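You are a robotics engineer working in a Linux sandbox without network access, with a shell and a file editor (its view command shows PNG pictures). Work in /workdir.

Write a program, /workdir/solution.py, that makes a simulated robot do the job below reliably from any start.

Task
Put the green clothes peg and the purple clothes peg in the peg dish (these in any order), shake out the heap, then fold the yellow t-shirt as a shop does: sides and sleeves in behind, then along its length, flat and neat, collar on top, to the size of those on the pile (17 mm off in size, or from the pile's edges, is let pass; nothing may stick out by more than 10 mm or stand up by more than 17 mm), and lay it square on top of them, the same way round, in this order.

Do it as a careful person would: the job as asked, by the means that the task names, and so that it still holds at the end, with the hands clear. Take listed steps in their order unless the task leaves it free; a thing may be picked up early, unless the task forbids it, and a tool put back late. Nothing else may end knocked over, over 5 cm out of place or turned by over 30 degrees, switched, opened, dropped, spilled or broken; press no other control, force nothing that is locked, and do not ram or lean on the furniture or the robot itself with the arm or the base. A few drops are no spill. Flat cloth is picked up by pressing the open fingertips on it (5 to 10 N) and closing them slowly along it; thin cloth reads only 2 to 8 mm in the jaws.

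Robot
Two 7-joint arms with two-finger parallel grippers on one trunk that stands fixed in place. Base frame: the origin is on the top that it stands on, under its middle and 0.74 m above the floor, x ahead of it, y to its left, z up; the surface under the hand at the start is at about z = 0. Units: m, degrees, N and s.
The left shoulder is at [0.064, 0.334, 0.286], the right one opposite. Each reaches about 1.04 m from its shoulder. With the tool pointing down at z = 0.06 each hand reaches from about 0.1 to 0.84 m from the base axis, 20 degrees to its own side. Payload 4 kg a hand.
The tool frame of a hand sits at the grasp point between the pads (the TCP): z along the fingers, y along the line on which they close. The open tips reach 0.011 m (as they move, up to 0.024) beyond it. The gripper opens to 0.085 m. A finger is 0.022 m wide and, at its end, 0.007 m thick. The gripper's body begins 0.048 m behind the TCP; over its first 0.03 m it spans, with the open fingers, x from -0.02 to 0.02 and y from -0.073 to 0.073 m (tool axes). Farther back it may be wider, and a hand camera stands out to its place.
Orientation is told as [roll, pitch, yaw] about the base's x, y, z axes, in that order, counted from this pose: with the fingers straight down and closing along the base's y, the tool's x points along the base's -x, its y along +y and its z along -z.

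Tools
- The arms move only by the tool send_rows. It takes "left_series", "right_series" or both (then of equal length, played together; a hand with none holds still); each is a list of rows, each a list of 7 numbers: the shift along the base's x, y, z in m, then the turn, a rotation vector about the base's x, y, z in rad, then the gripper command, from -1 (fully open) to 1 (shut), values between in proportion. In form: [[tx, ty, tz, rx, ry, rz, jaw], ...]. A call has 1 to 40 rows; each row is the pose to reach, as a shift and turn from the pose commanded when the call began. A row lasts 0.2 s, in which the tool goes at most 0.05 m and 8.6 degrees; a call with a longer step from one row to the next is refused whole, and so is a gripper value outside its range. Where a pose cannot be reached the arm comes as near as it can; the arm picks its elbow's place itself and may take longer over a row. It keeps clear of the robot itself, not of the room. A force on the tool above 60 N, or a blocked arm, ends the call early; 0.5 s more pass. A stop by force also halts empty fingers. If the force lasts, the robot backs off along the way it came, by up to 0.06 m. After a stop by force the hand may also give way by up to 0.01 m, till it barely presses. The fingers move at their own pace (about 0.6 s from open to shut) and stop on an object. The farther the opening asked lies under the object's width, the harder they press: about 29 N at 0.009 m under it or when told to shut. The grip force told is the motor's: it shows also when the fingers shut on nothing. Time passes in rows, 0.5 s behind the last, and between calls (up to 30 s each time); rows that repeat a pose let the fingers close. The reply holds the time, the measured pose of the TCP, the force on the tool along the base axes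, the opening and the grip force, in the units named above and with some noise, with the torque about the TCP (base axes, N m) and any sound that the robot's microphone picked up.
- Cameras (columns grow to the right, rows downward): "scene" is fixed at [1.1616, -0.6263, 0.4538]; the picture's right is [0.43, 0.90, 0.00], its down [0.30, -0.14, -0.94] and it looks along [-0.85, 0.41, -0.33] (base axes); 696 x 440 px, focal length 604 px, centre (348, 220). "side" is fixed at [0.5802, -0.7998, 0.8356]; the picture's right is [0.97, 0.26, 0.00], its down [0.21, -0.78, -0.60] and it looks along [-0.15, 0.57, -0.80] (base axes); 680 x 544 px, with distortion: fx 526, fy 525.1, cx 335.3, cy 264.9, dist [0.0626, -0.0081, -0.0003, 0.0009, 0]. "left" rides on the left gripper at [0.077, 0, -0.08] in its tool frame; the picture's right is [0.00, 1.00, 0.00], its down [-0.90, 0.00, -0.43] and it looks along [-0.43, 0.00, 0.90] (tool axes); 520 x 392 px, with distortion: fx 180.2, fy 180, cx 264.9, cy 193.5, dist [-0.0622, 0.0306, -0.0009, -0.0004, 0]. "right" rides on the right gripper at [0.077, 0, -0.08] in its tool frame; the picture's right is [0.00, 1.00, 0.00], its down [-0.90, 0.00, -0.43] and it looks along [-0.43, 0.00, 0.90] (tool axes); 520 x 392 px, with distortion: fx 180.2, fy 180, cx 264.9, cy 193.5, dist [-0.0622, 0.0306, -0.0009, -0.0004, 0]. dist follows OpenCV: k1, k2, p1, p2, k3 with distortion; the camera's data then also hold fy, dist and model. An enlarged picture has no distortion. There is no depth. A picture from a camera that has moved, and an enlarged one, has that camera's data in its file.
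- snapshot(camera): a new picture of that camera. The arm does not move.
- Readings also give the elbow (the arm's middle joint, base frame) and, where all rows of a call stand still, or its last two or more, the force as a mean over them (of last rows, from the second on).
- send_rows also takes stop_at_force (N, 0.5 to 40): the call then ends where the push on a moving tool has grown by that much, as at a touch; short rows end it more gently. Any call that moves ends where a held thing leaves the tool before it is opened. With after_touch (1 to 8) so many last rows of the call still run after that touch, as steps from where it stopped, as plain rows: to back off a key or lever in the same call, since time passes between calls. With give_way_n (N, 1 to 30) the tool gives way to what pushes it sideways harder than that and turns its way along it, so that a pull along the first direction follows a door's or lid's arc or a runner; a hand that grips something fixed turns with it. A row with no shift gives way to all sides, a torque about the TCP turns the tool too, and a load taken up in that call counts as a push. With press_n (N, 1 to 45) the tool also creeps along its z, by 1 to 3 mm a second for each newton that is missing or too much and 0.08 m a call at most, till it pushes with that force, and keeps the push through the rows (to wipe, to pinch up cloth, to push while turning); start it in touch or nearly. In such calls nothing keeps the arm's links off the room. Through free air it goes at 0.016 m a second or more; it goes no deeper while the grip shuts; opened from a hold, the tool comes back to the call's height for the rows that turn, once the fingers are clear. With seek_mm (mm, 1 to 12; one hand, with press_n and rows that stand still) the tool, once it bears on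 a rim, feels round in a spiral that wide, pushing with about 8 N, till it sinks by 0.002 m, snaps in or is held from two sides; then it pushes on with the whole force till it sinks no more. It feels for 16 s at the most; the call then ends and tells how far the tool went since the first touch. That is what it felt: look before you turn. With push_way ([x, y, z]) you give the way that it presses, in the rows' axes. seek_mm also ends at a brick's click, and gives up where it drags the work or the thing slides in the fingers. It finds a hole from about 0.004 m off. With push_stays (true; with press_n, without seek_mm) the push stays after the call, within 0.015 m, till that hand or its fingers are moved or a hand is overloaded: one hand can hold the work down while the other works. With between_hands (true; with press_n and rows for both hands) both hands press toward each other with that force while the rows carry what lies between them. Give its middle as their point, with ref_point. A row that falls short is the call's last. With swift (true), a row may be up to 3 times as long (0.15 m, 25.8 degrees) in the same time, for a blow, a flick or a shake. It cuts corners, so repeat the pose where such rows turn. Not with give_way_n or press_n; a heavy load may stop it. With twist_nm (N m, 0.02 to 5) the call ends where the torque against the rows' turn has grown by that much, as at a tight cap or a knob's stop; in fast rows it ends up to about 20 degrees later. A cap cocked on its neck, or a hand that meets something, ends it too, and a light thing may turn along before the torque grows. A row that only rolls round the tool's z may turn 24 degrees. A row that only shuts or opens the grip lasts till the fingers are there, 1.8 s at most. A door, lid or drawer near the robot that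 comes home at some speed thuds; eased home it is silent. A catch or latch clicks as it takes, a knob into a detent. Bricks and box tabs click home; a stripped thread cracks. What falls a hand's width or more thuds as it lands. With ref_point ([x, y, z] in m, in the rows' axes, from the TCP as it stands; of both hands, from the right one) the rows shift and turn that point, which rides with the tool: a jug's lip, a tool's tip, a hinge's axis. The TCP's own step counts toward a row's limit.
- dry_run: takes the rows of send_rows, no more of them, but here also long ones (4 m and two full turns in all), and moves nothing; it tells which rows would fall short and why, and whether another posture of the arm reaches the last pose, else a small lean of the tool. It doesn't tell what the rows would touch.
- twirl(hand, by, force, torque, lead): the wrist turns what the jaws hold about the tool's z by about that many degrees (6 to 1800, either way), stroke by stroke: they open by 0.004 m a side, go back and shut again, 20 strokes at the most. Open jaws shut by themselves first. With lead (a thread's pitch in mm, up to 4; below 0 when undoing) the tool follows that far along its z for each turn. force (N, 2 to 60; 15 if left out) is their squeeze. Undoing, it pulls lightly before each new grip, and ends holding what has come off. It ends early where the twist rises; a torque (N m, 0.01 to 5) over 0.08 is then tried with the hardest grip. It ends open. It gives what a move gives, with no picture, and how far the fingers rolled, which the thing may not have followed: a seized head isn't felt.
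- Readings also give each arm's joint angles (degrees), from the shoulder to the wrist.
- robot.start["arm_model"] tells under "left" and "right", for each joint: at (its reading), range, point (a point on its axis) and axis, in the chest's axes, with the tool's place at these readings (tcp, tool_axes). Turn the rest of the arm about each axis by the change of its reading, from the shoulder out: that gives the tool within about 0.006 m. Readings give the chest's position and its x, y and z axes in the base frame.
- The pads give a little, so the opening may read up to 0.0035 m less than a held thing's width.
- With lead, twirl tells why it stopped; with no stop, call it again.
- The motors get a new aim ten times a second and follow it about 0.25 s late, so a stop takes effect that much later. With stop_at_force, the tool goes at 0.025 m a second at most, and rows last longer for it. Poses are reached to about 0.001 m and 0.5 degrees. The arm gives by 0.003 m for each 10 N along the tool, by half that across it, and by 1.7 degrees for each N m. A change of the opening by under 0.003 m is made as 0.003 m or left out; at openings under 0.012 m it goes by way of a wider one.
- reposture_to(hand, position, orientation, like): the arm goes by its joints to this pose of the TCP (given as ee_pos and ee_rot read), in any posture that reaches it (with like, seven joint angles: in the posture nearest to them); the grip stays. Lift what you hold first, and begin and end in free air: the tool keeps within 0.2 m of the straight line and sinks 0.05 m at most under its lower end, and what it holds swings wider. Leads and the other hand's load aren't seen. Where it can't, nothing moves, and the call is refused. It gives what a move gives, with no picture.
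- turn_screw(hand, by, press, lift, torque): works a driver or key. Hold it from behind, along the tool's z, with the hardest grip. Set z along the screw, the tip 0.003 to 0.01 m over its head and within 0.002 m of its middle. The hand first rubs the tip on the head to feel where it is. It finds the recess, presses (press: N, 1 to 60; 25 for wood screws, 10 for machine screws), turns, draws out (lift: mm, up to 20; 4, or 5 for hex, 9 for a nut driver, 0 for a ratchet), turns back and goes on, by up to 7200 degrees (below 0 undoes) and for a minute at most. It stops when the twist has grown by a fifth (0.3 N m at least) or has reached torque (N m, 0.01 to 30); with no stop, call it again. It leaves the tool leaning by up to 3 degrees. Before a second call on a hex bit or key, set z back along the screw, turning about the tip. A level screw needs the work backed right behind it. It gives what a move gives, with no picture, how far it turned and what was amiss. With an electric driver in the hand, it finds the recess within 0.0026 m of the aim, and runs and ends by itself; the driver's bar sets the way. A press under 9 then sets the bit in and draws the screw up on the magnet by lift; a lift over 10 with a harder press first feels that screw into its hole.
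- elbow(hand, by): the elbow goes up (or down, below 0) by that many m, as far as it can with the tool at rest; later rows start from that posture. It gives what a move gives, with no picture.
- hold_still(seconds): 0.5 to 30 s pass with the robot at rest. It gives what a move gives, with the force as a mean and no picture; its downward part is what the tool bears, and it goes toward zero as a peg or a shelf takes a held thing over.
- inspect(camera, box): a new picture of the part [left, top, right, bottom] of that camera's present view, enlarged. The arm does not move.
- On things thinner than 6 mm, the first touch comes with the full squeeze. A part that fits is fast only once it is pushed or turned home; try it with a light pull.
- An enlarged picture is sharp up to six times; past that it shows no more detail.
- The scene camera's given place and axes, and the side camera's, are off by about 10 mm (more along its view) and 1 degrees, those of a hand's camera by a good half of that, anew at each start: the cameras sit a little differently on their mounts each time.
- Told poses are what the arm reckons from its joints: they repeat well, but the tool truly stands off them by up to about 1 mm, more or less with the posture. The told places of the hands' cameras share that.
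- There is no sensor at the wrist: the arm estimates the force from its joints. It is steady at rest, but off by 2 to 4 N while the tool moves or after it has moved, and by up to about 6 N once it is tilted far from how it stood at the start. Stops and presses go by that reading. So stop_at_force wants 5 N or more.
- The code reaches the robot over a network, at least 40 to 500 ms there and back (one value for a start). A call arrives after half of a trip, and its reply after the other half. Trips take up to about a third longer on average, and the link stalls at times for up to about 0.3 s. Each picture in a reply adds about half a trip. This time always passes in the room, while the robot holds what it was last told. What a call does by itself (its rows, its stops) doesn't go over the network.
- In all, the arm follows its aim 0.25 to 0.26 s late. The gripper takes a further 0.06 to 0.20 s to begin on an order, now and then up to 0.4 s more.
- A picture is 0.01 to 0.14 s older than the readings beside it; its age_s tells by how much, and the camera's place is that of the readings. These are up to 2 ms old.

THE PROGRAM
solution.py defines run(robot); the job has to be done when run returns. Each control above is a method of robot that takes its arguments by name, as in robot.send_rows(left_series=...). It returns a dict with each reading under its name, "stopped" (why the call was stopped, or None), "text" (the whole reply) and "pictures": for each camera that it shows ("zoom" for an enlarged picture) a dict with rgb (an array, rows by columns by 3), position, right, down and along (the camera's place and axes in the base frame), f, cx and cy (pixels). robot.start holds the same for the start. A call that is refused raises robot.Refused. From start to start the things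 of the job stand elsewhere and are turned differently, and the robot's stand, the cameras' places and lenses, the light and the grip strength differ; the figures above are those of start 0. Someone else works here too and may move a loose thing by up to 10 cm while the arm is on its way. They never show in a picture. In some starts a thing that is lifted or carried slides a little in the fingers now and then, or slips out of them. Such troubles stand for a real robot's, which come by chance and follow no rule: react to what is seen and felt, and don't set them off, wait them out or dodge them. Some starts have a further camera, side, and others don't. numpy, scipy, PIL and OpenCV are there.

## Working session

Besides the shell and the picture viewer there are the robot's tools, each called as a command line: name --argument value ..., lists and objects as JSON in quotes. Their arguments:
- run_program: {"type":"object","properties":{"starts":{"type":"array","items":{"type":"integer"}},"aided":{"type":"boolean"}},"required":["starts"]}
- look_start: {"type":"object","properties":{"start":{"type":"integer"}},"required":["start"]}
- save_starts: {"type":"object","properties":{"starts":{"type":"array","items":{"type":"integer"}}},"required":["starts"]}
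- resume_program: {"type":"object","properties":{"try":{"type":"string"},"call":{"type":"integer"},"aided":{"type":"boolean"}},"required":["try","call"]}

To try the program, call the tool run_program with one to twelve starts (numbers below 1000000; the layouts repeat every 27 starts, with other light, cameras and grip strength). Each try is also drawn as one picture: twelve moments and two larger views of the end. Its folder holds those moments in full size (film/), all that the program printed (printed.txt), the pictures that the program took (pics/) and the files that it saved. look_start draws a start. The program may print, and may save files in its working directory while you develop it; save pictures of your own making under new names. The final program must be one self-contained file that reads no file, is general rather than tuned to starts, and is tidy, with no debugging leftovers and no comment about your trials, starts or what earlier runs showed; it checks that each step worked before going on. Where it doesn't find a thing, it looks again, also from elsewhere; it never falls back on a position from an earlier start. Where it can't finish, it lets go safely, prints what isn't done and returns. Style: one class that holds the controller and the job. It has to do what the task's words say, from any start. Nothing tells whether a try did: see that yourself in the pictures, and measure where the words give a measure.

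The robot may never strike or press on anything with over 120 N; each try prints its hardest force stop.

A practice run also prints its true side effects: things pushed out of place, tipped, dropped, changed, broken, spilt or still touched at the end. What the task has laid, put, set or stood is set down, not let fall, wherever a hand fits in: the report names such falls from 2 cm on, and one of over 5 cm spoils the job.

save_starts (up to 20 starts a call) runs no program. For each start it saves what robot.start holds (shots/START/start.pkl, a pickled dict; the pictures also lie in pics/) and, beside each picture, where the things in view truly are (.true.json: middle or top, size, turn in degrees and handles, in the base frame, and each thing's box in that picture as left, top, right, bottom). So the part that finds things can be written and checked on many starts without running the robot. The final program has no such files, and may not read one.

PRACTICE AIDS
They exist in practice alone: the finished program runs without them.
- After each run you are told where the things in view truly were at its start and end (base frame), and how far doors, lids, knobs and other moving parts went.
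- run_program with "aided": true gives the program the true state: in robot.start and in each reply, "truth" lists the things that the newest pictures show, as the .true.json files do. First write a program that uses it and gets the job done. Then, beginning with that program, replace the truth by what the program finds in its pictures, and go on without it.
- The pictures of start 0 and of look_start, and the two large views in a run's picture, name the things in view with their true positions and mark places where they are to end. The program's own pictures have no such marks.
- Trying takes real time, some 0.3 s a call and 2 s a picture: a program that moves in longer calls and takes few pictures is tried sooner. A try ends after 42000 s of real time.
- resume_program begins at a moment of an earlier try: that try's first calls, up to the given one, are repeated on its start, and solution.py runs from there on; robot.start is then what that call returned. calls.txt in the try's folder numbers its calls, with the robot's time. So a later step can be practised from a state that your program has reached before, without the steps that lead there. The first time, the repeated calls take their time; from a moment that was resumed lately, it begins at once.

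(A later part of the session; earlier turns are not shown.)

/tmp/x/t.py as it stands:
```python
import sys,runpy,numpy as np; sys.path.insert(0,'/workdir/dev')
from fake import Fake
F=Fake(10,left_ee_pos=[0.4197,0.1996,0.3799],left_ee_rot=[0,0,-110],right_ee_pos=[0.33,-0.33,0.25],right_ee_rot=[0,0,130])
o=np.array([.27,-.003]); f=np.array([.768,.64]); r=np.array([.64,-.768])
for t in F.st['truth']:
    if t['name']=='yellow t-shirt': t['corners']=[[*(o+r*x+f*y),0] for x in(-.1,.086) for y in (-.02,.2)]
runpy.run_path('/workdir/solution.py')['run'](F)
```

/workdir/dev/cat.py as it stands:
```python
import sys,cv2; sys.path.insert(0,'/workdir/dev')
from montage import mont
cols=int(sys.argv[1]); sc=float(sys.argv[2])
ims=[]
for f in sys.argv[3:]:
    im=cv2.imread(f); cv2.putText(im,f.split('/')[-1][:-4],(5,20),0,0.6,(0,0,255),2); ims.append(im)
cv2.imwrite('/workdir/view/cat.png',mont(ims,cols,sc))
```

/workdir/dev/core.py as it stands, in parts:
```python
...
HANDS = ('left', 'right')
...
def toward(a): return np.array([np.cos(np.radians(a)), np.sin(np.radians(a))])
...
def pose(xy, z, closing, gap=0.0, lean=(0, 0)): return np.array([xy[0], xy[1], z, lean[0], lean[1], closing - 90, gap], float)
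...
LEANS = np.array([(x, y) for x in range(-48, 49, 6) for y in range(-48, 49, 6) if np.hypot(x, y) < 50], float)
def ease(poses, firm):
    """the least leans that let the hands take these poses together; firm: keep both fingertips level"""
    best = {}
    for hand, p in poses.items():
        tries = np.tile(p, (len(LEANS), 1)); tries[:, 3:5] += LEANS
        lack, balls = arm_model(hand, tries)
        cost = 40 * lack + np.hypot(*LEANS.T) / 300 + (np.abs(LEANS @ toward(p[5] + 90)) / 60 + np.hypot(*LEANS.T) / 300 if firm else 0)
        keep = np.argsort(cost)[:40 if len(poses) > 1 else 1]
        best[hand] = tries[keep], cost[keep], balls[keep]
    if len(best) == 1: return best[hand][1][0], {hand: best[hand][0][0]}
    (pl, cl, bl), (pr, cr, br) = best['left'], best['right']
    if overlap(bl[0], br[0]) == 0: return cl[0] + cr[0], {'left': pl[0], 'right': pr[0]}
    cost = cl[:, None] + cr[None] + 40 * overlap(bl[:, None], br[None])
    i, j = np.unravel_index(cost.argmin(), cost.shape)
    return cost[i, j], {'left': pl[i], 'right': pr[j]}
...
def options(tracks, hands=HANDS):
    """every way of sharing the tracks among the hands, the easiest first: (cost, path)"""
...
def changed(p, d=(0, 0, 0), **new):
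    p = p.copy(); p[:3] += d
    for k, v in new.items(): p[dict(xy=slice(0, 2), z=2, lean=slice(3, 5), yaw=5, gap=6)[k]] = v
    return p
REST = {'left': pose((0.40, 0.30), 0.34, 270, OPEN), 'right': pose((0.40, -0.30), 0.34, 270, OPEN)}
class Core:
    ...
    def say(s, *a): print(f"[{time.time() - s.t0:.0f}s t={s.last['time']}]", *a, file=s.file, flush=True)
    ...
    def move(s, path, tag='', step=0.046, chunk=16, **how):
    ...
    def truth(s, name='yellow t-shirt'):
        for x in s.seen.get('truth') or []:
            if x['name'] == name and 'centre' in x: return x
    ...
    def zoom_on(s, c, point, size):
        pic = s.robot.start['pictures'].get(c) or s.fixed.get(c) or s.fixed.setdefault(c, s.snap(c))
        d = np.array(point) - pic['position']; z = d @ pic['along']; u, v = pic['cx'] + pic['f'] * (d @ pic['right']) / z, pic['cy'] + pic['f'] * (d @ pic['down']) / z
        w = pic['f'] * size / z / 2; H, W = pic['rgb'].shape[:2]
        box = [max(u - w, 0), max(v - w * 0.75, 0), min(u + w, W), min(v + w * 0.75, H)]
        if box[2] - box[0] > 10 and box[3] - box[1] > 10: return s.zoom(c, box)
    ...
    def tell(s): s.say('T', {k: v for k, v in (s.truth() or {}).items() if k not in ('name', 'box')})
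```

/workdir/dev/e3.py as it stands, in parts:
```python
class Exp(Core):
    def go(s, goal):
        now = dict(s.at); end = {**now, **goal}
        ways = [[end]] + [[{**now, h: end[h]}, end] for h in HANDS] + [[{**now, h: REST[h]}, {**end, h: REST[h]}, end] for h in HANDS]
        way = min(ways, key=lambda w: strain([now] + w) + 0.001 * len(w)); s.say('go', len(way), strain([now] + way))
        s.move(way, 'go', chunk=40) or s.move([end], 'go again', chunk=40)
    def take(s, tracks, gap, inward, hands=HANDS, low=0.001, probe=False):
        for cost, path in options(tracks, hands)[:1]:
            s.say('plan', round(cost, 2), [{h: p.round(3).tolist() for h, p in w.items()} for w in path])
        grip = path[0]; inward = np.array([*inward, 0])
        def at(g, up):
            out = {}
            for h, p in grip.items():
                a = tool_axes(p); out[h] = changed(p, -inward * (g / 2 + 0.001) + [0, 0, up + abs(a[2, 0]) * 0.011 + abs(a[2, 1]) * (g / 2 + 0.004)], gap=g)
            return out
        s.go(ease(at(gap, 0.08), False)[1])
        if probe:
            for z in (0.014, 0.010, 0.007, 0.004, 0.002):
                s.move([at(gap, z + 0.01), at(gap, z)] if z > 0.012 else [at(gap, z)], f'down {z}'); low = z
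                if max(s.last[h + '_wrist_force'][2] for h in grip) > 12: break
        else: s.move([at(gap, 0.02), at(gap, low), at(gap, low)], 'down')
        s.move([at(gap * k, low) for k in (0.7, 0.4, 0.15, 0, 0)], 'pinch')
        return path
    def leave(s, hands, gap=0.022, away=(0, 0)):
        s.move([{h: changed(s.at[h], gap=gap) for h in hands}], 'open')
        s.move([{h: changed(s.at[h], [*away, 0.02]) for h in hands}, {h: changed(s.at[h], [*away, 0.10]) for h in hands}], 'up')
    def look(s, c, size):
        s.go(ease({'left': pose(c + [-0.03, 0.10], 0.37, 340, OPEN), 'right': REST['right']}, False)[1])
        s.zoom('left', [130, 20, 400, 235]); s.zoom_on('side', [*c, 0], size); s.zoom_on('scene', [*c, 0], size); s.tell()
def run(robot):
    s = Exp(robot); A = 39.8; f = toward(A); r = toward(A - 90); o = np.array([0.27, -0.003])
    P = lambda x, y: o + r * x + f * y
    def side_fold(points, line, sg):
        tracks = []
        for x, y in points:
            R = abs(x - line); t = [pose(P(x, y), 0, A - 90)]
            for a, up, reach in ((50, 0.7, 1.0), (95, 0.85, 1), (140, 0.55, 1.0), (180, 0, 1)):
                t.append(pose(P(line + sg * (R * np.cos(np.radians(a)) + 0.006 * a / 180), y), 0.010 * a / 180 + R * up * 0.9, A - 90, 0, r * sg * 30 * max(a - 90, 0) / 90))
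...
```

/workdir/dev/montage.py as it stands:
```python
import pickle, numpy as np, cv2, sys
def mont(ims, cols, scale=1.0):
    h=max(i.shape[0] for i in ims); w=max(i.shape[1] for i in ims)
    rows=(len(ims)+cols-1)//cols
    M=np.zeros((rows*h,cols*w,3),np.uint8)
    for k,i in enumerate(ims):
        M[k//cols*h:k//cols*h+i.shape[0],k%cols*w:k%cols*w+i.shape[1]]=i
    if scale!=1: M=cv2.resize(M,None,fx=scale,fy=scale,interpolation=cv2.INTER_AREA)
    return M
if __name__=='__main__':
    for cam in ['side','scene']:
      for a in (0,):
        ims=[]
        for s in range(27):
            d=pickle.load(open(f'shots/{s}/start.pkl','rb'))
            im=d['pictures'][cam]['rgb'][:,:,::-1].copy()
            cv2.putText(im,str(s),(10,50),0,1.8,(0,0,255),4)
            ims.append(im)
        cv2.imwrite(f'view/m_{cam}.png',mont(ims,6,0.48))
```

View /workdir/view/cat.png

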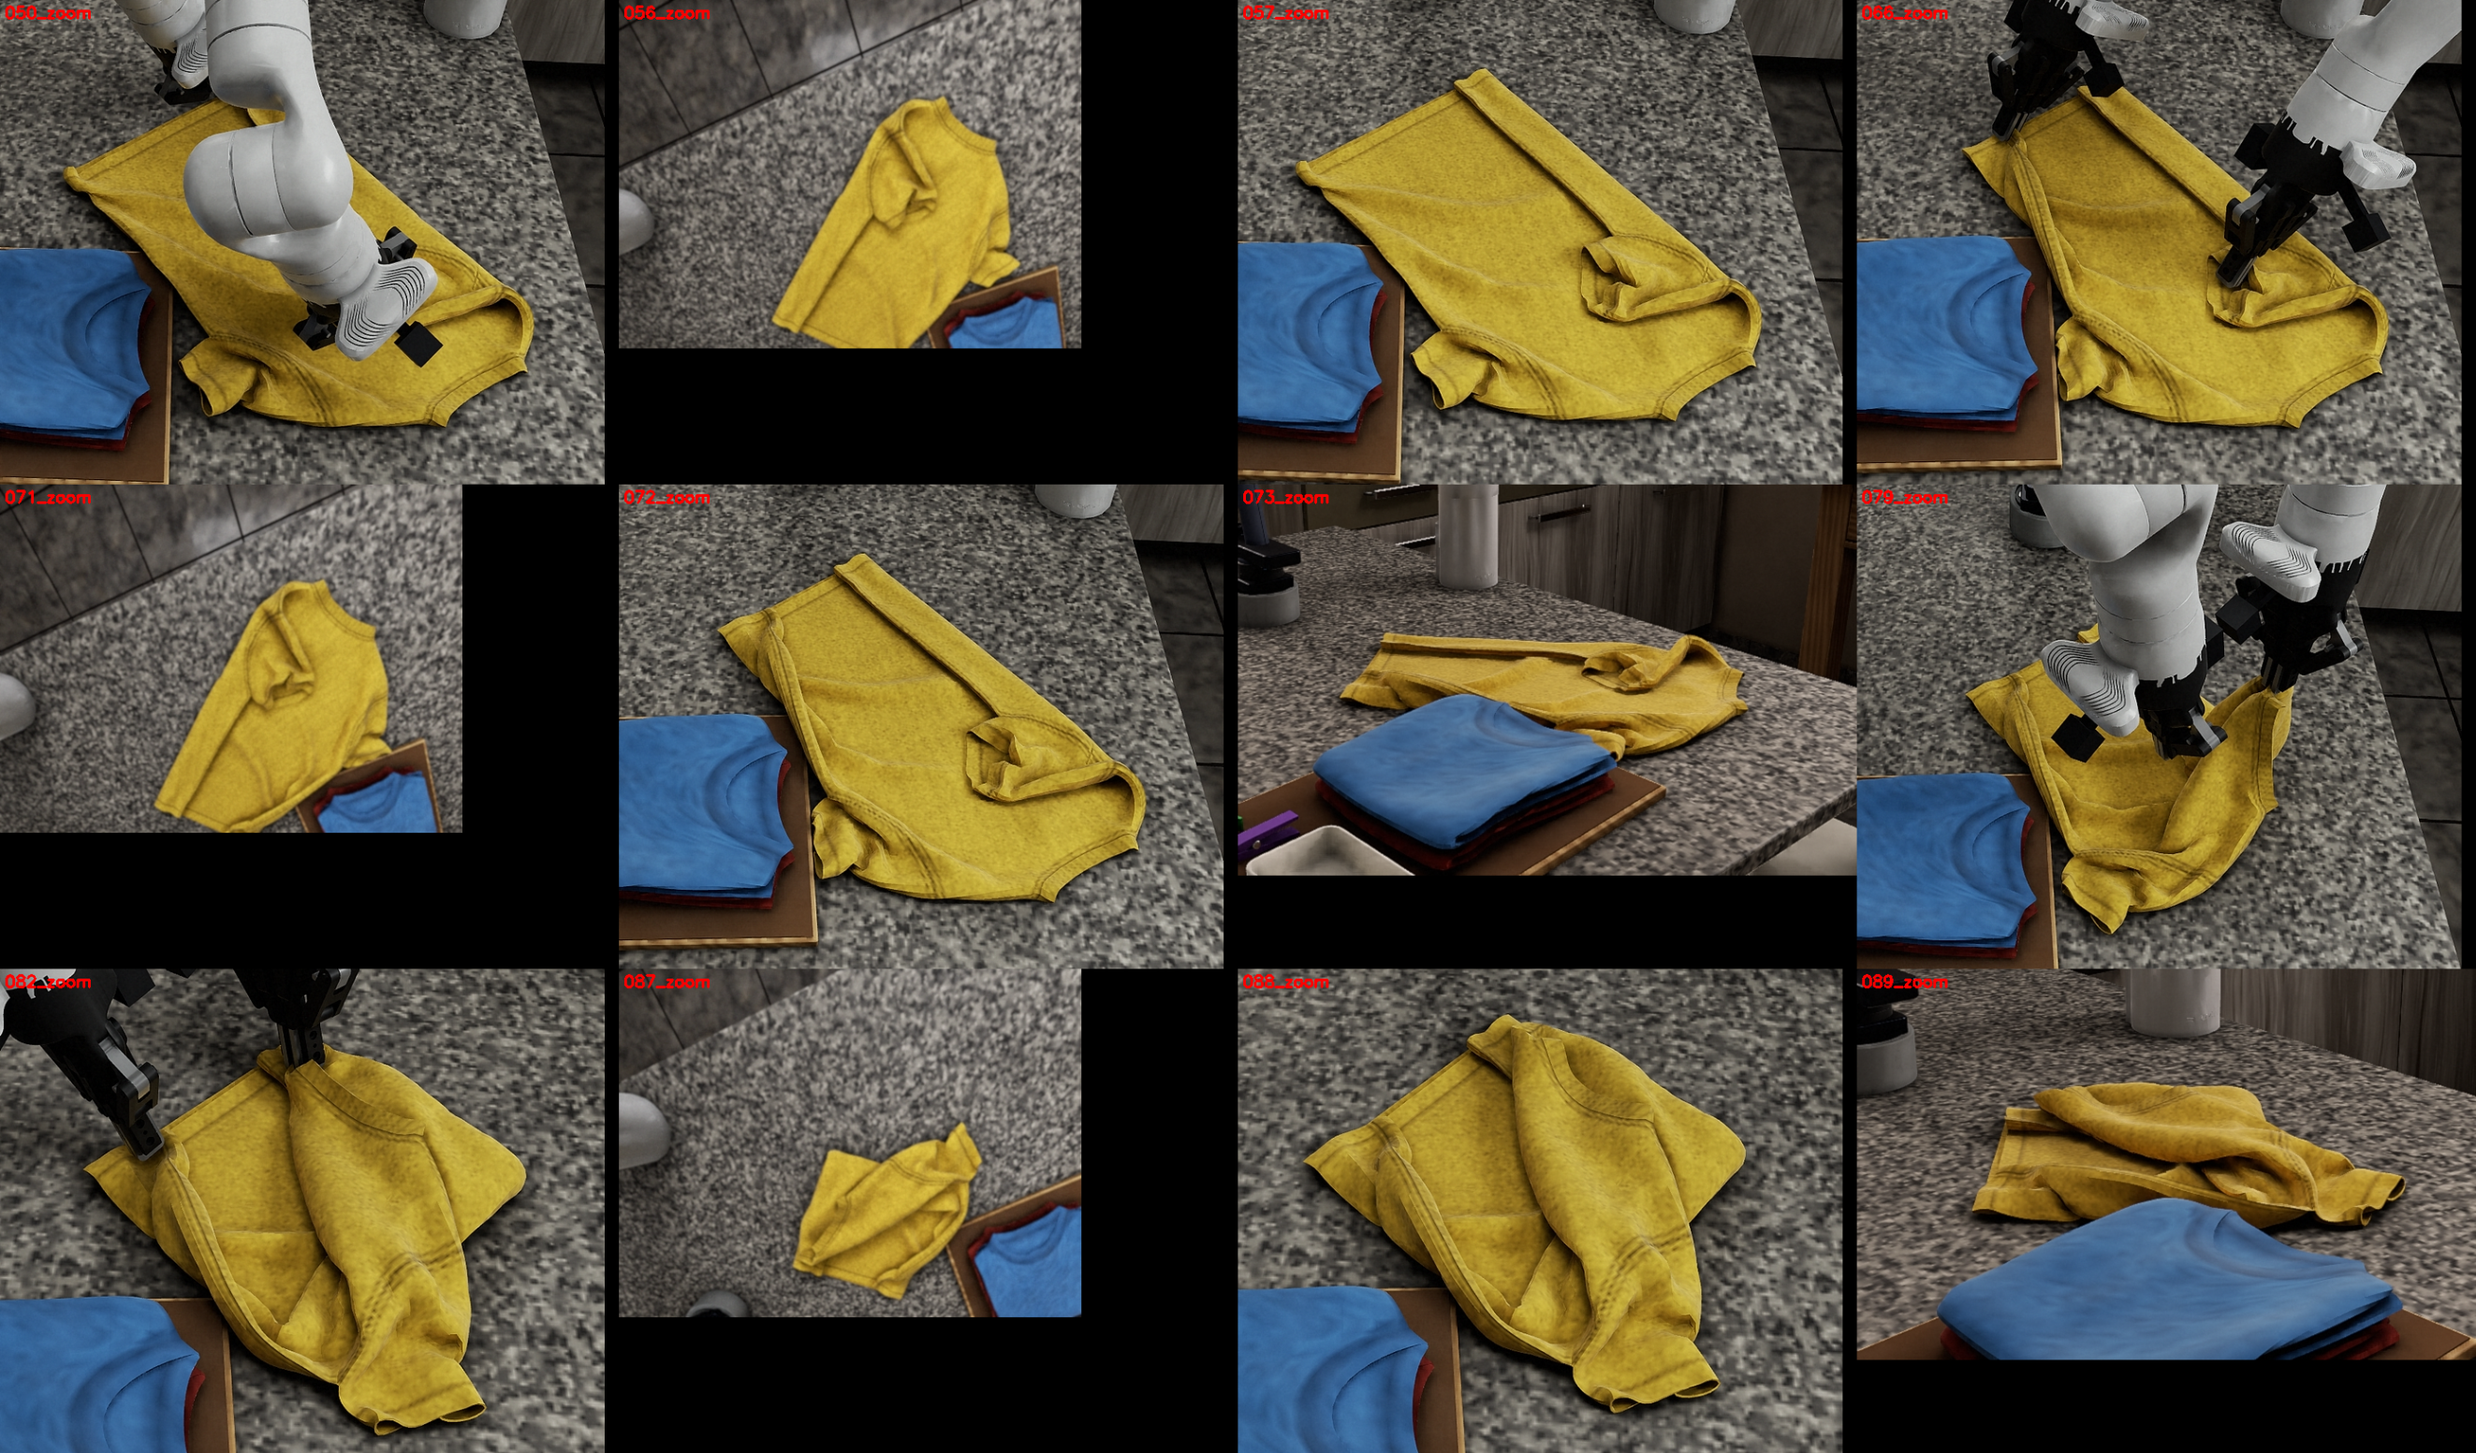

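```bash
cd /workdir; python3 - <<'E'
s=open('dev/core.py').read()
s=s.replace("""        tries = np.tile(p, (len(LEANS), 1)); tries[:, 3:5] += LEANS
""","""        tries = np.tile(p, (len(LEANS), 1)); tries[:, 3:5] += LEANS @ [toward(p[5] + 90), toward(p[5])]
""").replace("np.abs(LEANS @ toward(p[5] + 90)) / 60","np.abs(LEANS[:, 0]) / 15")
open('dev/core.py','w').write(s)
s=open('dev/e3.py').read()
head=s[:s.index('def run(robot)')]
head=head.replace("s.go(ease(at(gap, 0.08), False)[1])","s.go(ease({**{h: REST[h] for h in HANDS}, **at(gap, 0.08)}, False)[1])").replace("[130, 20, 400, 235]","[150, 40, 390, 225]")
head+='''    def press(s, points, closing, z, gap=0.0):
        cost, path = options([[pose(p, z, closing, gap)] for p in points])[0]; w = path[0]
        s.go(ease({**REST, **{h: changed(p, z=z + 0.08) for h, p in w.items()}}, False)[1])
        s.move([{h: changed(p, z=z + 0.04) for h, p in w.items()}, w, w], 'press', step=0.025)
        s.move([{h: changed(p, z=z + 0.09) for h, p in w.items()}], 'up')
def run(robot):
    s = Exp(robot); A = 39.8; f = toward(A); r = toward(A - 90); o = np.array([0.27, -0.003])
    P = lambda x, y: o + r * x + f * y
    def side_fold(points, line, sg, gap):
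        tracks = []
        for x, y in points:
            R = abs(x - line); t = [pose(P(x, y), 0, A - 90)]
            for a, up in ((50, 0.7), (95, 0.85), (140, 0.55), (180, 0)):
                t.append(pose(P(line + sg * R * np.cos(np.radians(a)), y), 0.010 * a / 180 + R * up * 0.9, A - 90, 0, r * sg * 30 * max(a - 90, 0) / 90))
            tracks.append(t)
        path = s.take(tracks, gap, -r * sg)
        s.move(path[1:], 'fold', step=0.035)
        s.leave(HANDS, away=-r * sg * 0.012); s.look(P(0, 0.21), 0.5)
    side_fold([(-0.138, 0.004), (-0.220, 0.312)], -0.100, -1, 0.028)
    s.press([P(-0.087, 0.385)], A - 90, 0.003); s.zoom_on('side', [*P(-0.05, 0.37), 0], 0.25); s.zoom_on('scene', [*P(-0.05, 0.37), 0], 0.25); s.tell()
    side_fold([(0.127, 0.004), (0.18, 0.295)], 0.086, 1, 0.026)
    tracks = []
    for x in (-0.075, 0.061):
        y0, y1 = 0.010, 0.388; R = (y1 - y0) / 2; t = [pose(P(x, y0), 0, A)]
        for a, up in ((35, 0.45), (70, 0.72), (110, 0.68), (150, 0.35), (180, 0)):
            t.append(pose(P(x, y0 + R - R * np.cos(np.radians(a))), 0.03 * a / 180 + R * up, A, 0, -f * 15 * max(a - 90, 0) / 90))
        tracks.append(t)
    path = s.take(tracks, 0.032, f, low=0.002)
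    s.move(path[1:3], 'fold', step=0.04); s.zoom_on('scene', [*P(0, 0.2), 0.08], 0.6)
    s.move(path[3:], 'fold', step=0.035)
    s.leave(HANDS, away=f * 0.012); s.look(P(0, 0.31), 0.35)
    t = s.truth(); c = np.array(t['corners'])[:, :2]; fold = np.sort((c - o) @ f)[:2].mean(); mid = ((c - o) @ r).mean(); s.say('fold', fold, mid)
    pile = np.array([0.583, -0.127]); B = -88; d = toward(B); e = toward(B - 90); end = pile + d * (0.114 - 0.02); tracks = []
    for x in (-0.068, 0.068):
        tracks.append([pose(P(mid + x, fold + 0.028), 0, A), pose(P(mid + x, fold + 0.07), 0.13, A), pose(P(mid + x, fold + 0.15), 0.25, A),
                       pose(np.array([0.52, 0.14]) + toward(A - 64 - 90) * x, 0.28, A - 64)]
                      + [pose(end - d * back + e * x, 0.054 + up, B, 0, -d * lean) for back, up, lean in ((0.25, 0.225, 0), (0.205, 0.21, 0), (0.13, 0.15, 5), (0.05, 0.07, 10), (0, 0.014, 15))])
    path = s.take(tracks, 0.05, f, probe=True); s.zoom_on('scene', [*P(0, 0.25), 0], 0.35)
    s.move(path[1:3], 'lift', step=0.035); s.zoom_on('side', [*P(0, 0.33), 0.12], 0.45); s.zoom_on('scene', [*P(0, 0.33), 0.12], 0.45)
    s.move(path[3:5], 'turn', step=0.035); s.zoom_on('side', [*path[4]['right'][:2], 0.15], 0.45); s.zoom_on('scene', [*path[4]['right'][:2], 0.15], 0.45); s.tell()
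    s.move(path[5:], 'lay', step=0.03); s.zoom_on('scene', [*pile, 0.06], 0.4)
    s.leave(HANDS, 0.035, d * 0.01); s.look(pile, 0.35)
'''
open('dev/e4.py','w').write(head)
E
cat dev/core.py dev/e4.py > solution.py; cd /tmp/x; sed -i 's/for y in (-.02,.2)/for y in (.2,.43)/' t.py; python3 t.py; grep -E "plan|go [0-9]" log.txt | cut -c1-1300 | tail -8
```

```text
[1s t=18.0] go 1 0.0
[1s t=27.8] go 1 0.0
[1s t=30.2] plan 0.5 [{'left': [0.23, 0.061, 0.0, 0.0, 0.0, 129.8, 0.0], 'right': [0.317, -0.043, 0.0, -11.522, 13.829, 129.8, 0.0]}, {'left': [0.256, 0.083, 0.091, 0.0, 0.0, 129.8, 0.0], 'right': [0.343, -0.022, 0.091, -11.522, 13.829, 129.8, 0.0]}, {'left': [0.325, 0.141, 0.148, 0.0, 0.0, 129.8, 0.0], 'right': [0.412, 0.036, 0.148, -11.522, 13.829, 129.8, 0.0]}, {'left': [0.425, 0.223, 0.147, -2.561, -2.134, 129.8, 0.0], 'right': [0.512, 0.119, 0.147, -14.083, 11.695, 129.8, 0.0]}, {'left': [0.501, 0.287, 0.091, -7.683, -6.401, 129.8, 0.0], 'right': [0.588, 0.182, 0.091, -5.376, 18.95, 129.8, 0.0]}, {'left': [0.52, 0.303, 0.03, -11.524, -9.602, 129.8, 0.0], 'right': [0.607, 0.198, 0.03, -0.767, 14.98, 129.8, 0.0]}]
[1s t=30.2] go 1 0.0
[1s t=43.4] go 1 0.02589791799446506
[2s t=47.2] plan 1.69 [{'left': [0.397, 0.201, 0.0, 3.841, -4.61, 309.8, 0.0], 'right': [0.484, 0.096, 0.0, -7.681, 9.219, 309.8, 0.0]}, {'left': [0.429, 0.227, 0.13, 3.841, -4.61, 309.8, 0.0], 'right': [0.516, 0.123, 0.13, -7.681, 9.219, 309.8, 0.0]}, {'left': [0.491, 0.279, 0.25, 3.841, -4.61, 309.8, 0.0], 'right': [0.578, 0.174, 0.25, 1.538, 16.901, 309.8, 0.0]}, {'left': [0.548, 0.202, 0.28, -2.46, -5.473, 245.8, 0.0], 'right': [0.492, 0.078, 0.28, 4.919, 10.945, 245.8, 0.0]}, {'left': [0.646, 0.031, 0.279, -5.159, -24.195, 182.0, 0.0], 'right': [0.51, 0.027, 0.279, 5.996, 0.209, 182.0, 0.0]}, {'left':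 [0.647, -0.014, 0.264, -5.159, -24.195, 182.0, 0.0], 'right': [0.511, -0.018, 0.264, 5.996, 0.209, 182.0, 0.0]}, {'left': [0.65, -0.089, 0.204, -5.124, -25.194, 182.0, 0.0], 'right': [0.514, -0.093, 0.204, 5.822, 5.206, 182.0, 0.0]}, {'left': [0.652, -0.169, 0.124, 0.907, -25.984, 182.0, 0.0], 'right': [0.517, -0.173, 0.124, 5.647, 10.203, 182.0, 0.0]}, {'left': [0.654, -0.219, 0.068, 6.729, -20.778, 182.0, 0.0], 'right': [0.518, -0.223, 0.068, 11.469, 15.41, 182.0, 0.0]}]
[2s t=47.2] go 1 0.0
[2s t=69.6] go 1 0.023080299444488195
```

resume_program --try "006_start91" --call 32 --aided true

```text
start 91: the program ran to its end; ended at 167 s after 62 calls; force stops 0; side effects: none; picture: runs/010_start91/film.png
truly, at the start (base frame, m): green clothes peg middle [0.476, -0.322, 0.018], turned 125.0 degrees; peg dish top [0.642, -0.307, 0.016], turned -179.0 degrees; purple clothes peg middle [0.54, -0.31, 0.021], turned 1.0 degrees; yellow t-shirt middle [0.54, 0.216, 0.032], its own corners (two of the hem, then the upper outer ends) [[0.563, 0.139, 0.001], [0.539, 0.208, 0.001], [0.625, 0.286, 0.001], [0.478, 0.144, 0.001]], the middle of its top edge [0.544, 0.303, 0.005], 21% lying open; folded blue t-shirt middle [0.583, -0.127, 0.043], turned 2.0 degrees; folded red t-shirt middle [0.58, -0.118, 0.022], turned 1.0 degrees; peg dish middle [0.642, -0.307, 0.027], turned 1.0 degrees; laundry board middle [0.582, -0.179, 0.006], turned 1.0 degrees
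truly, at the end (base frame, m): green clothes peg middle [0.476, -0.322, 0.018], turned 124.0 degrees; peg dish top [0.642, -0.307, 0.016], turned -179.0 degrees; purple clothes peg middle [0.54, -0.31, 0.021], turned 1.0 degrees; yellow t-shirt middle [0.578, -0.154, 0.065], its own corners (two of the hem, then the upper outer ends) [[0.468, -0.103, 0.016], [0.664, -0.097, 0.066], [0.57, -0.121, 0.074], [0.548, -0.134, 0.064]], the middle of its top edge [0.591, -0.023, 0.055], 34% lying open; folded blue t-shirt middle [0.583, -0.128, 0.043], turned 2.0 degrees; folded red t-shirt middle [0.58, -0.118, 0.022], turned 1.0 degrees; laundry board middle [0.582, -0.179, 0.006], turned 1.0 degrees; peg dish middle [0.642, -0.307, 0.027], turned 1.0 degrees
```

```bash
cd /workdir; d=$(ls -d runs/010*); grep -v -E "plan|\] go [0-9l]" $d/log.txt | cut -c1-300; ls $d/pics | grep png | tr '\n' ' '
```

```text
[57s t=80.5] down l [0.3594, 0.3766, 0.0268] F[0.2, -1.5, 7.8] g0.0283/0.2 r [0.1753, 0.1172, 0.0257] F[0.8, 1.6, 4.8] g0.0297/0.2  
[167s t=82.2] pinch l [0.3688, 0.366, 0.0277] F[-1.2, -0.4, 6.8] g0.0032/5.9 r [0.1839, 0.1066, 0.0263] F[-0.2, 1.6, 5.1] g0.0023/7.5  
[376s t=85.7] fold l [0.5303, 0.1703, 0.0317] F[0.3, 1.1, 0.3] g0.0032/6.6 r [0.2413, 0.0382, 0.0304] F[1.9, -0.5, 1.7] g0.0023/8.1  
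[439s t=86.8] open l [0.5305, 0.1704, 0.0315] F[0.3, 1.4, 2.8] g0.0221/0.1 r [0.2409, 0.039, 0.0311] F[1.6, 0.1, 3.4] g0.0223/0.0  
[491s t=88.8] up l [0.5378, 0.162, 0.1292] F[-1.0, 1.9, 1.7] g0.0221/0.1 r [0.2482, 0.0296, 0.1302] F[1.1, 0.1, -0.2] g0.0223/0.1  
[511s t=92.2] T {'centre': [0.45, 0.122, 0.007], 'corners': [[0.363, -0.119, 0.015], [0.633, 0.035, 0.013], [0.529, 0.322, 0.013], [0.201, 0.069, 0.015]], 'top_z': 0.037, 'own_corners': [[0.363, -0.119, 0.015], [0.239, 0.031, 0.013], [0.525, 0.189, 0.008], [0.606, 0.031, 0.001]], 'lies_open': 0.72, 
[552s t=97.1] press l [0.511, 0.3094, 0.0292] F[1.9, -2.7, 5.1] g0.0/24.9  
[587s t=98.1] up l [0.5104, 0.3086, 0.1175] F[1.8, -0.6, -0.9] g0.0/24.9  
[591s t=98.1] T {'centre': [0.45, 0.122, 0.006], 'corners': [[0.363, -0.119, 0.015], [0.633, 0.035, 0.013], [0.518, 0.327, 0.004], [0.201, 0.069, 0.015]], 'top_z': 0.03, 'own_corners': [[0.363, -0.119, 0.015], [0.239, 0.031, 0.013], [0.527, 0.19, 0.007], [0.606, 0.031, 0.001]], 'lies_open': 0.73, 'n
[640s t=102.9] down l [0.6217, 0.0351, 0.0275] F[1.7, 0.7, 4.6] g0.0265/0.8 r [0.3632, -0.1075, 0.0256] F[0.6, 0.4, 8.6] g0.026/0.5  
[701s t=104.5] pinch l [0.6148, 0.0441, 0.0283] F[3.7, -1.3, 5.4] g0.0037/10.0 r [0.3554, -0.0988, 0.0263] F[2.2, 0.5, 4.3] g0.0028/34.2  
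[779s t=108.2] fold l [0.4841, 0.1999, 0.0319] F[1.6, -5.8, 1.7] g0.0032/7.9 r [0.2934, -0.0245, 0.0308] F[1.6, 0.3, 2.1] g0.0028/34.6  
[800s t=109.2] open l [0.4843, 0.1998, 0.0323] F[-0.2, -3.7, 2.2] g0.0221/0.1 r [0.2938, -0.0252, 0.0307] F[0.1, 0.4, 3.8] g0.0221/0.1  
[824s t=110.5] up l [0.4765, 0.2091, 0.1308] F[0.7, -3.9, -1.1] g0.0221/0.2 r [0.2863, -0.0162, 0.1302] F[1.0, 1.5, 0.3] g0.0221/0.1  
[836s t=113.2] T {'centre': [0.433, 0.141, 0.008], 'corners': [[0.322, -0.076, 0.002], [0.625, 0.229, 0.002], [0.516, 0.33, 0.004], [0.2, 0.071, 0.013]], 'top_z': 0.04, 'own_corners': [[0.288, -0.026, 0.016], [0.238, 0.033, 0.015], [0.522, 0.195, 0.007], [0.484, 0.174, 0.02]], 'lies_open': 0.56, 'ne
[863s t=119.9] down l [0.2173, 0.0488, 0.0269] F[-1.2, -0.4, 7.6] g0.032/0.6 r [0.308, -0.0587, 0.0287] F[0.5, 1.3, 8.6] g0.032/0.6  
[901s t=121.7] pinch l [0.229, 0.0586, 0.0281] F[-0.3, -5.1, 4.4] g0.0016/35.3 r [0.3203, -0.0497, 0.0294] F[-0.4, 0.2, 7.3] g0.0016/34.8  
[952s t=124.2] fold l [0.3257, 0.1403, 0.1726] F[-0.3, -2.6, -0.6] g0.0016/34.6 r [0.4165, 0.0305, 0.1707] F[0.6, -0.3, 1.2] g0.0016/34.5  
[1010s t=127.2] fold l [0.5255, 0.3058, 0.0533] F[-1.3, -2.3, 0.6] g0.0016/35.5 r [0.607, 0.1925, 0.0533] F[0.4, 0.7, 1.1] g0.0016/34.8  
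[1038s t=128.4] open l [0.5249, 0.3059, 0.0531] F[0.2, -2.3, 1.5] g0.0216/0.0 r [0.6072, 0.1919, 0.0525] F[0.8, 0.9, 1.0] g0.0216/0.1  
[1067s t=130.3] up l [0.5343, 0.3129, 0.153] F[1.2, -2.5, -1.6] g0.0216/0.1 r [0.6146, 0.1989, 0.1518] F[1.0, 0.7, -0.5] g0.0216/0.1  
[1090s t=135.3] T {'centre': [0.499, 0.193, 0.014], 'corners': [[0.487, 0.066, 0.024], [0.629, 0.206, 0.032], [0.513, 0.33, 0.004], [0.368, 0.201, 0.026]], 'top_z': 0.046, 'own_corners': [[0.605, 0.225, 0.014], [0.544, 0.292, 0.009], [0.523, 0.195, 0.007], [0.496, 0.179, 0.019]], 'lies_open': 0.29, 
[1090s t=135.3] fold 0.20837962894567633 -0.009792619325254371
[1123s t=142.9] down 0.014 l [0.3808, 0.1923, 0.0345] F[-0.4, -1.0, -1.5] g0.0504/0.4 r [0.4712, 0.084, 0.0355] F[0.6, 0.4, 2.6] g0.0499/0.5  
[1144s t=143.7] down 0.01 l [0.3807, 0.1923, 0.0313] F[0.9, -2.0, -0.6] g0.0504/0.3 r [0.4725, 0.0838, 0.032] F[0.3, 0.8, 4.5] g0.0499/0.1  
[1167s t=144.5] down 0.007 l [0.3809, 0.1922, 0.03] F[0.2, -2.1, 3.4] g0.0504/0.8 r [0.4728, 0.0843, 0.0305] F[0.6, 0.4, 5.8] g0.0499/0.6  
[1192s t=145.4] down 0.004 l [0.3816, 0.1926, 0.0284] F[0.9, -0.5, 6.0] g0.0508/1.7 r [0.4737, 0.0844, 0.0295] F[0.6, 1.0, 8.1] g0.0504/2.1  
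[1219s t=146.2] down 0.002 l [0.3826, 0.1927, 0.0275] F[0.5, -0.9, 8.2] g0.0513/2.6 r [0.4738, 0.0852, 0.0287] F[1.3, 1.1, 9.0] g0.0508/1.7  
[1280s t=147.8] pinch l [0.3998, 0.2069, 0.0324] F[-3.7, -4.6, 11.7] g0.008/30.0 r [0.4925, 0.0993, 0.0328] F[-2.3, -2.1, 8.6] g0.0044/34.7  
[1379s t=150.5] lift l [0.496, 0.289, 0.2744] F[0.6, -3.1, 1.0] g0.0071/26.8 r [0.5778, 0.1749, 0.2719] F[0.4, 1.0, 0.5] g0.0044/35.0  
[1471s t=154.0] turn l [0.5487, 0.2043, 0.3042] F[-0.3, -2.4, -0.7] g0.0069/25.8 r [0.4895, 0.0737, 0.3031] F[1.1, 0.7, 0.1] g0.0039/35.4  
[1557s t=156.6] turn l [0.6472, 0.0405, 0.3006] F[0.8, -3.1, -0.5] g0.0069/25.7 r [0.5069, 0.0266, 0.3033] F[0.6, 1.6, -0.3] g0.0037/34.8  
[1570s t=156.6] T {'centre': [0.569, 0.023, 0.195], 'corners': [[0.471, -0.031, 0.114], [0.667, -0.026, 0.119], [0.67, 0.04, 0.289], [0.46, 0.052, 0.098]], 'top_z': 0.3, 'own_corners': [[0.475, 0.009, 0.104], [0.648, 0.009, 0.106], [0.557, 0.029, 0.17], [0.552, -0.003, 0.159]], 'lies_open': 0.11, 'n
[1674s t=160.2] lay l [0.651, -0.2095, 0.0924] F[1.1, -2.0, 1.2] g0.0069/26.1 r [0.513, -0.2291, 0.0916] F[1.2, 2.4, 4.5] g0.0037/34.2  
[1730s t=161.8] open l [0.6515, -0.2106, 0.0892] F[-1.0, -2.9, 4.0] g0.0352/0.0 r [0.5136, -0.2287, 0.0888] F[0.0, 1.3, 2.3] g0.0347/0.0  
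[1760s t=163.4] up l [0.6518, -0.221, 0.1889] F[1.1, -4.1, 0.5] g0.0347/0.1 r [0.5142, -0.2393, 0.1883] F[-0.1, 0.3, 0.0] g0.0347/0.0  
[1771s t=165.9] T {'centre': [0.578, -0.154, 0.065], 'corners': [[0.49, -0.239, 0.066], [0.682, -0.24, 0.06], [0.679, -0.039, 0.055], [0.475, -0.046, 0.044]], 'top_z': 0.095, 'own_corners': [[0.468, -0.103, 0.016], [0.664, -0.097, 0.066], [0.57, -0.121, 0.074], [0.548, -0.134, 0.064]], 'lies_open': 
044_zoom.png 055_zoom.png 056_side.png 057_zoom.png 058_scene.png 059_zoom.png 064_zoom.png 065_zoom.png 075_zoom.png 076_zoom.png 077_zoom.png 083_zoom.png 090_zoom.png 091_zoom.png 092_zoom.png 101_zoom.png 104_zoom.png 105_zoom.png 108_zoom.png 109_zoom.png 112_zoom.png 116_zoom.png 117_zoom.png 118_zoom.png 
```

```bash
cd /workdir; p=runs/010_start91/pics; python3 dev/cat.py 4 0.9 $p/{057,064,065,076,077,083,091,092,101,104,105,108,109,112,116,117,118}_zoom.png
```

```text
(no output)
```

View /workdir/view/cat.png

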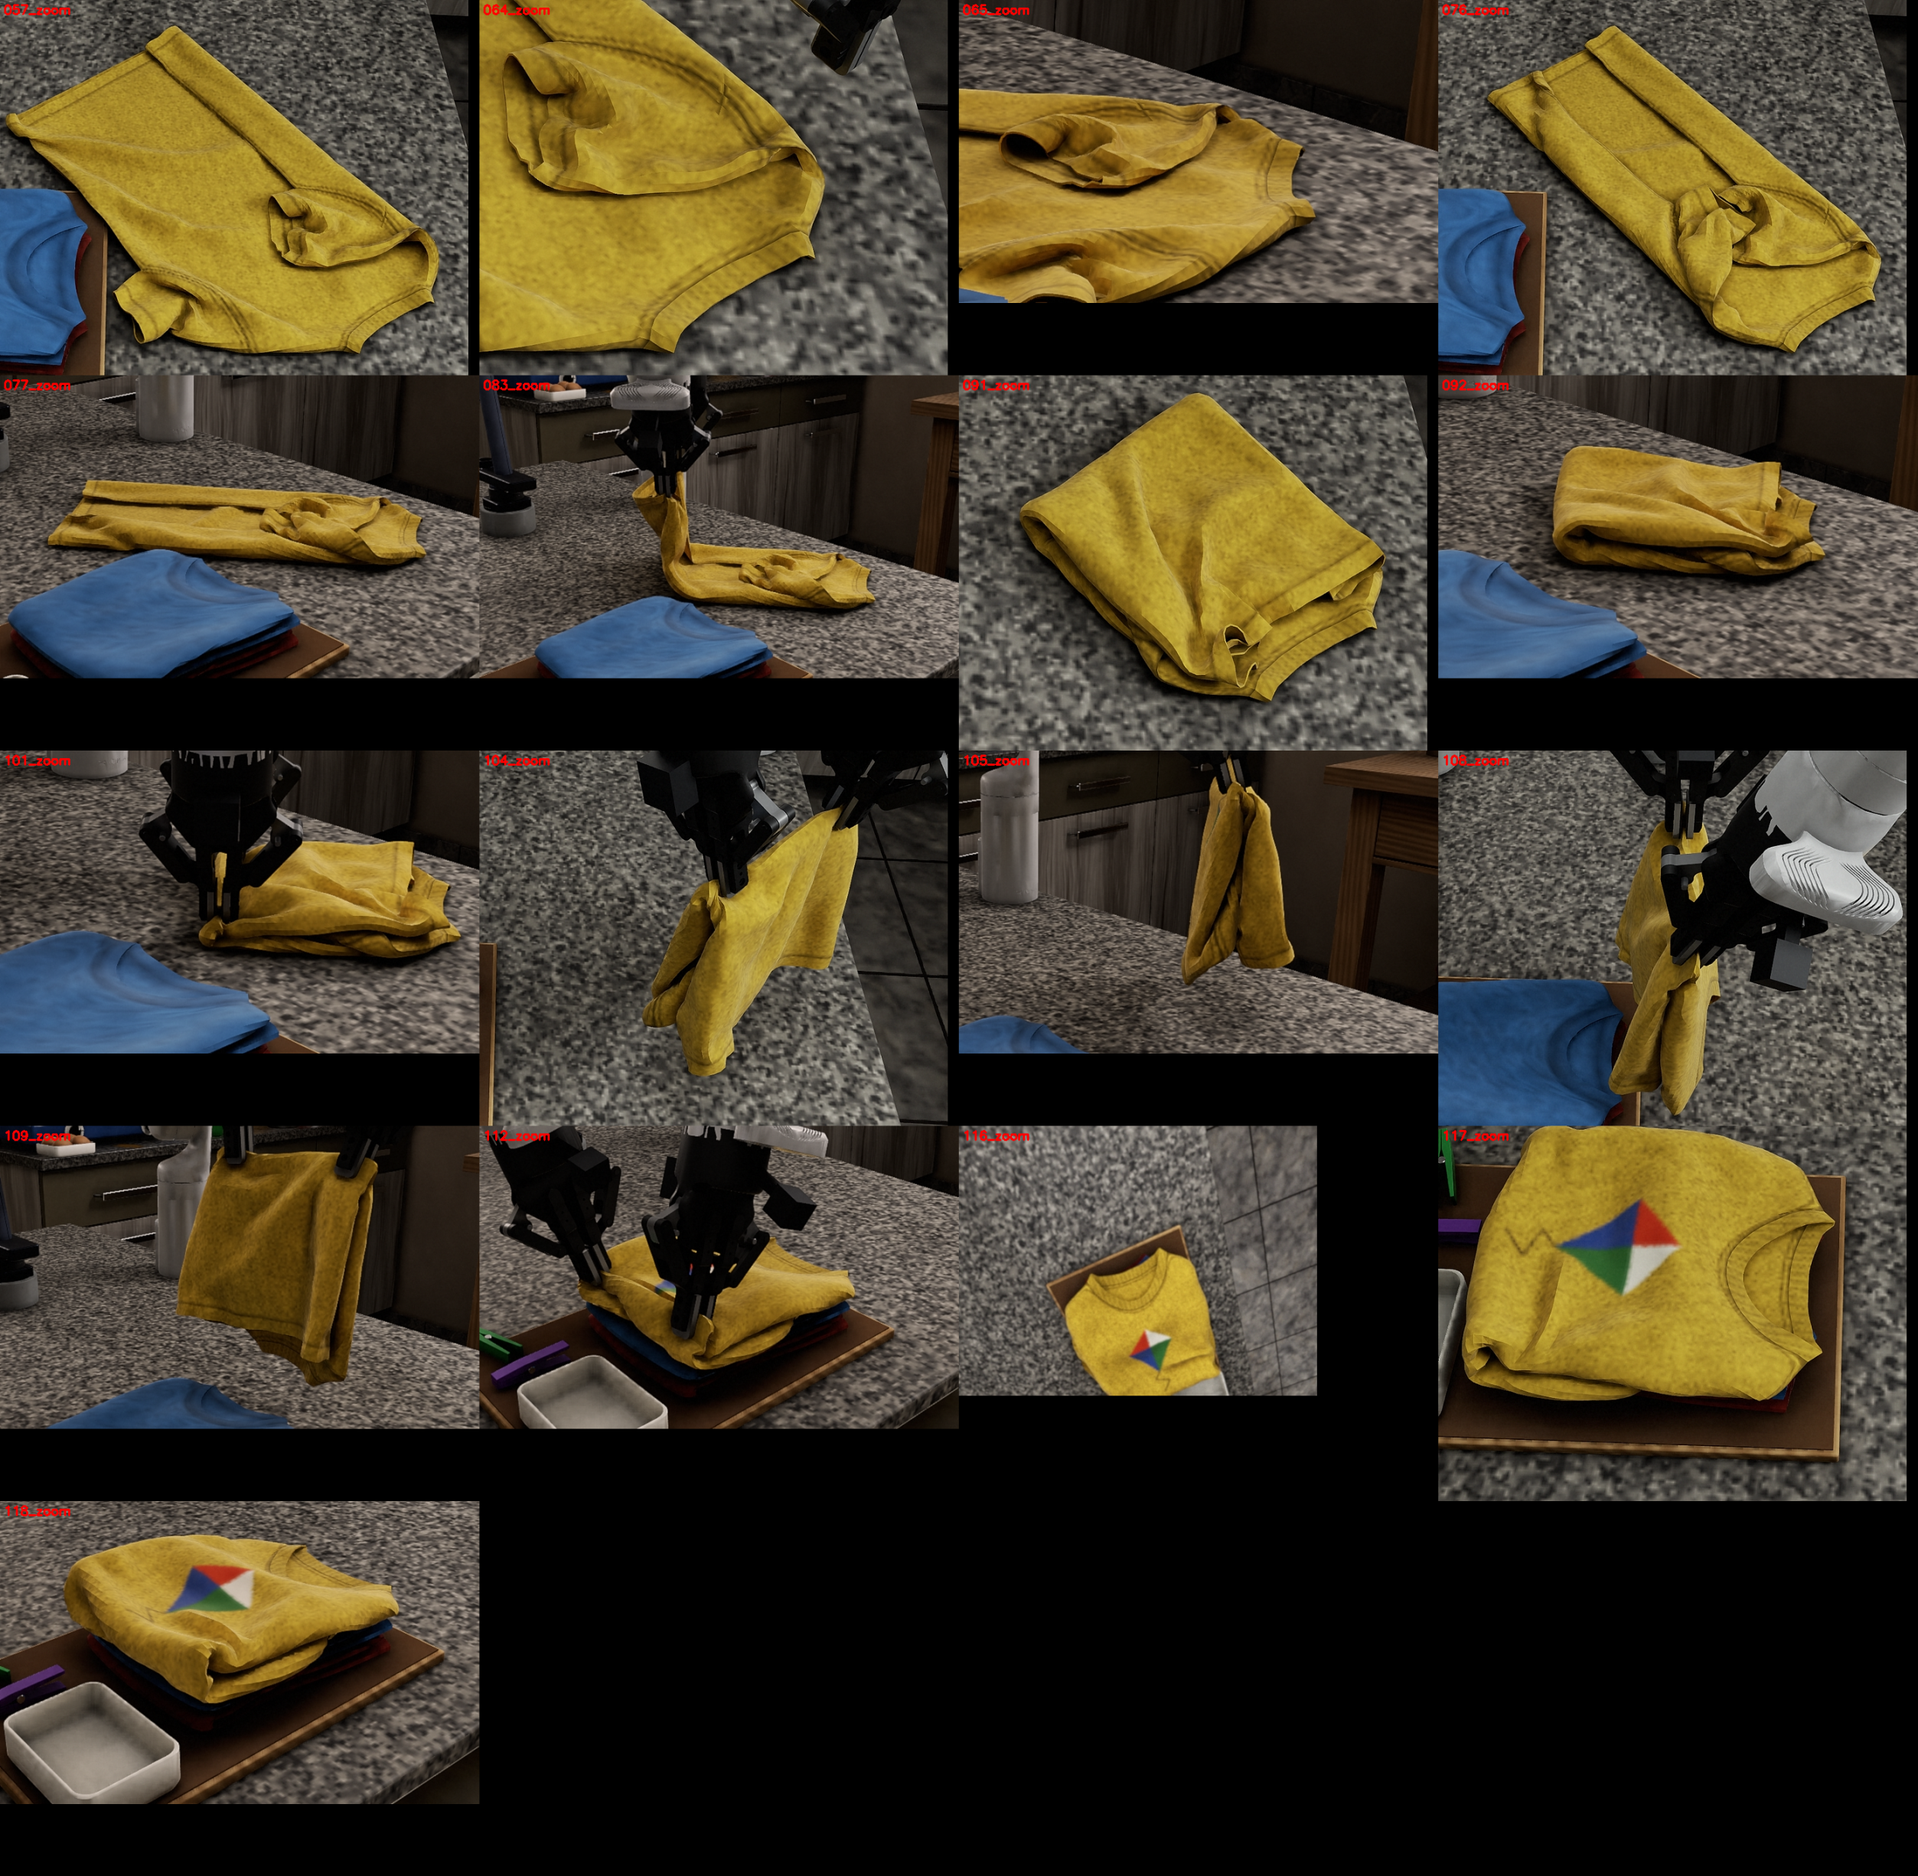

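```bash
cd /workdir; cat dev/e1.py | head -60; ls runs/004_start0/pics | grep png | tr '\n' ' '; p=runs/004_start0/pics; python3 dev/cat.py 4 0.9 $(ls $p/*left.png $p/*right.png $p/*zoom.png 2>/dev/null| head -12)
```

```text
def pinch(b,pts,dirs,gap,prefer,press=7,z0=0.003):
    yaw={h:b.yaw_for(h,pts[h],dirs[h],prefer[h]) for h in pts}
    b.move([{h:dict(p=[*pts[h],max(0.16,b.q[h][2]-0.15)],yaw=yaw[h],gap=gap,lean=[0,0]) for h in pts},{h:dict(z=0.06) for h in pts},
            dict({h:dict(z=ext(gap)+z0) for h in pts},step=0.015)],'down')
    b.move([dict({h:dict(d=[0,0,-0.0005]) for h in pts},n=3),dict({h:dict(gap=0,d=[0,0,0.002]) for h in pts},n=6,ramp=True),dict({h:dict(d=[0,0,0.0005]) for h in pts},n=2)],'pinch',press_n=press)
def run(robot):
    V=(int(os.getcwd().split('start')[-1])//27)%6
    b=Base(robot); y=b.truth(); oc=np.array(y['own_corners'])[:,:2]; c=np.array(y['centre'][:2]); b.home()
    if V==0:
        b.move([dict(left=dict(p=[c[0],c[1]-0.03,0.25]))]); b.zoom('left',[200,70,330,170]); b.zoom('left',[230,60,320,130]); b.zoom('left',[230,120,320,190])
    C,D=oc[2],oc[3]; u=unit(C-D)
    pts={'left':C-u*0.015,'right':D+u*0.015}
    along=V in(1,3,5)
    dirs={h:ang(u)+(0 if along else 90) for h in HANDS}
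    gap=0.035 if along else 0.045
    pinch(b,pts,dirs,gap,{'left':ang(u)+180 if not along else 270,'right':ang(u)+ (0 if not along else 90)})
    b.snap('left'); b.snap('right')
    m=np.array([0.45,0.12]); Z=0.52
    yl,yr=(270,90) if not along else (360-15,180-15)
    if along: yl=b.q['left'][5]+60; yr=b.q['right'][5]+60
    mid=(pts['left']+pts['right'])/2
    b.move([dict(left=dict(p=[*(mid+u*0.14),0.2]),right=dict(p=[*(mid-u*0.14),0.2])),
            dict(left=dict(p=[m[0],m[1]+0.2,Z],yaw=min(yl,330)),right=dict(p=[m[0],m[1]-0.2,Z],yaw=yr))],'lift')
    b.snap('side'); b.tell()
    b.move([dict(left=dict(d=[0,0.1,0]),right=dict(d=[0,-0.1,0]))],'stretch',stop_at_force=6)
    print('span',np.linalg.norm(b.q['left'][:3]-b.q['right'][:3]))
    b.snap('side'); b.tell()
    both=lambda d,n=1:dict(left=dict(d=d),right=dict(d=d),n=n)
    segs=[dict(left=dict(d=[0,-0.012,0]),right=dict(d=[0,0.012,0]))]
    if V in(0,1): segs+=[both([0,0,-0.1]),both([0,0,0]),both([0,0,0.1]),both([0,0,0])]*3
    elif V in(2,3): segs+=[both([-0.12,0,0]),both([0,0,0]),both([0.12,0,0]),both([0,0,0])]*3
    else: segs+=[both([-0.1,0,-0.08]),both([0.1,0,0.08])]*4
    b.move(segs+[both([0,0,0],3)],'shake',swift=True)
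    b.snap('side'); b.snap('scene'); b.tell()
    b.move([both([0.10,0.03,-0.04]),both([-0.02,0,-0.1]),both([-0.20,0,-0.32]),both([-0.02,0,-0.028])],'lay')
    b.move([dict(left=dict(gap=0.04,d=[0,0,0.002]),right=dict(gap=0.04,d=[0,0,0.002]),n=3),both([0,0,0.1]),
            dict(left=dict(p=[0.44,0.15,0.42],yaw=180,gap=0.085),right=dict(p=[0.35,-0.3,0.3]))],'clear')
    b.snap('side'); b.tell(); b.zoom('left',[110,10,420,240]); b.zoom('left',[190,10,340,125]); b.zoom('left',[190,115,340,230])
    b.last=robot.hold_still(seconds=1.0); b.log('still')
000_left.png 000_right.png 000_scene.png 000_side.png 004_left.png 005_right.png 007_right.png 008_zoom.png 011_right.png 012_zoom.png 
```

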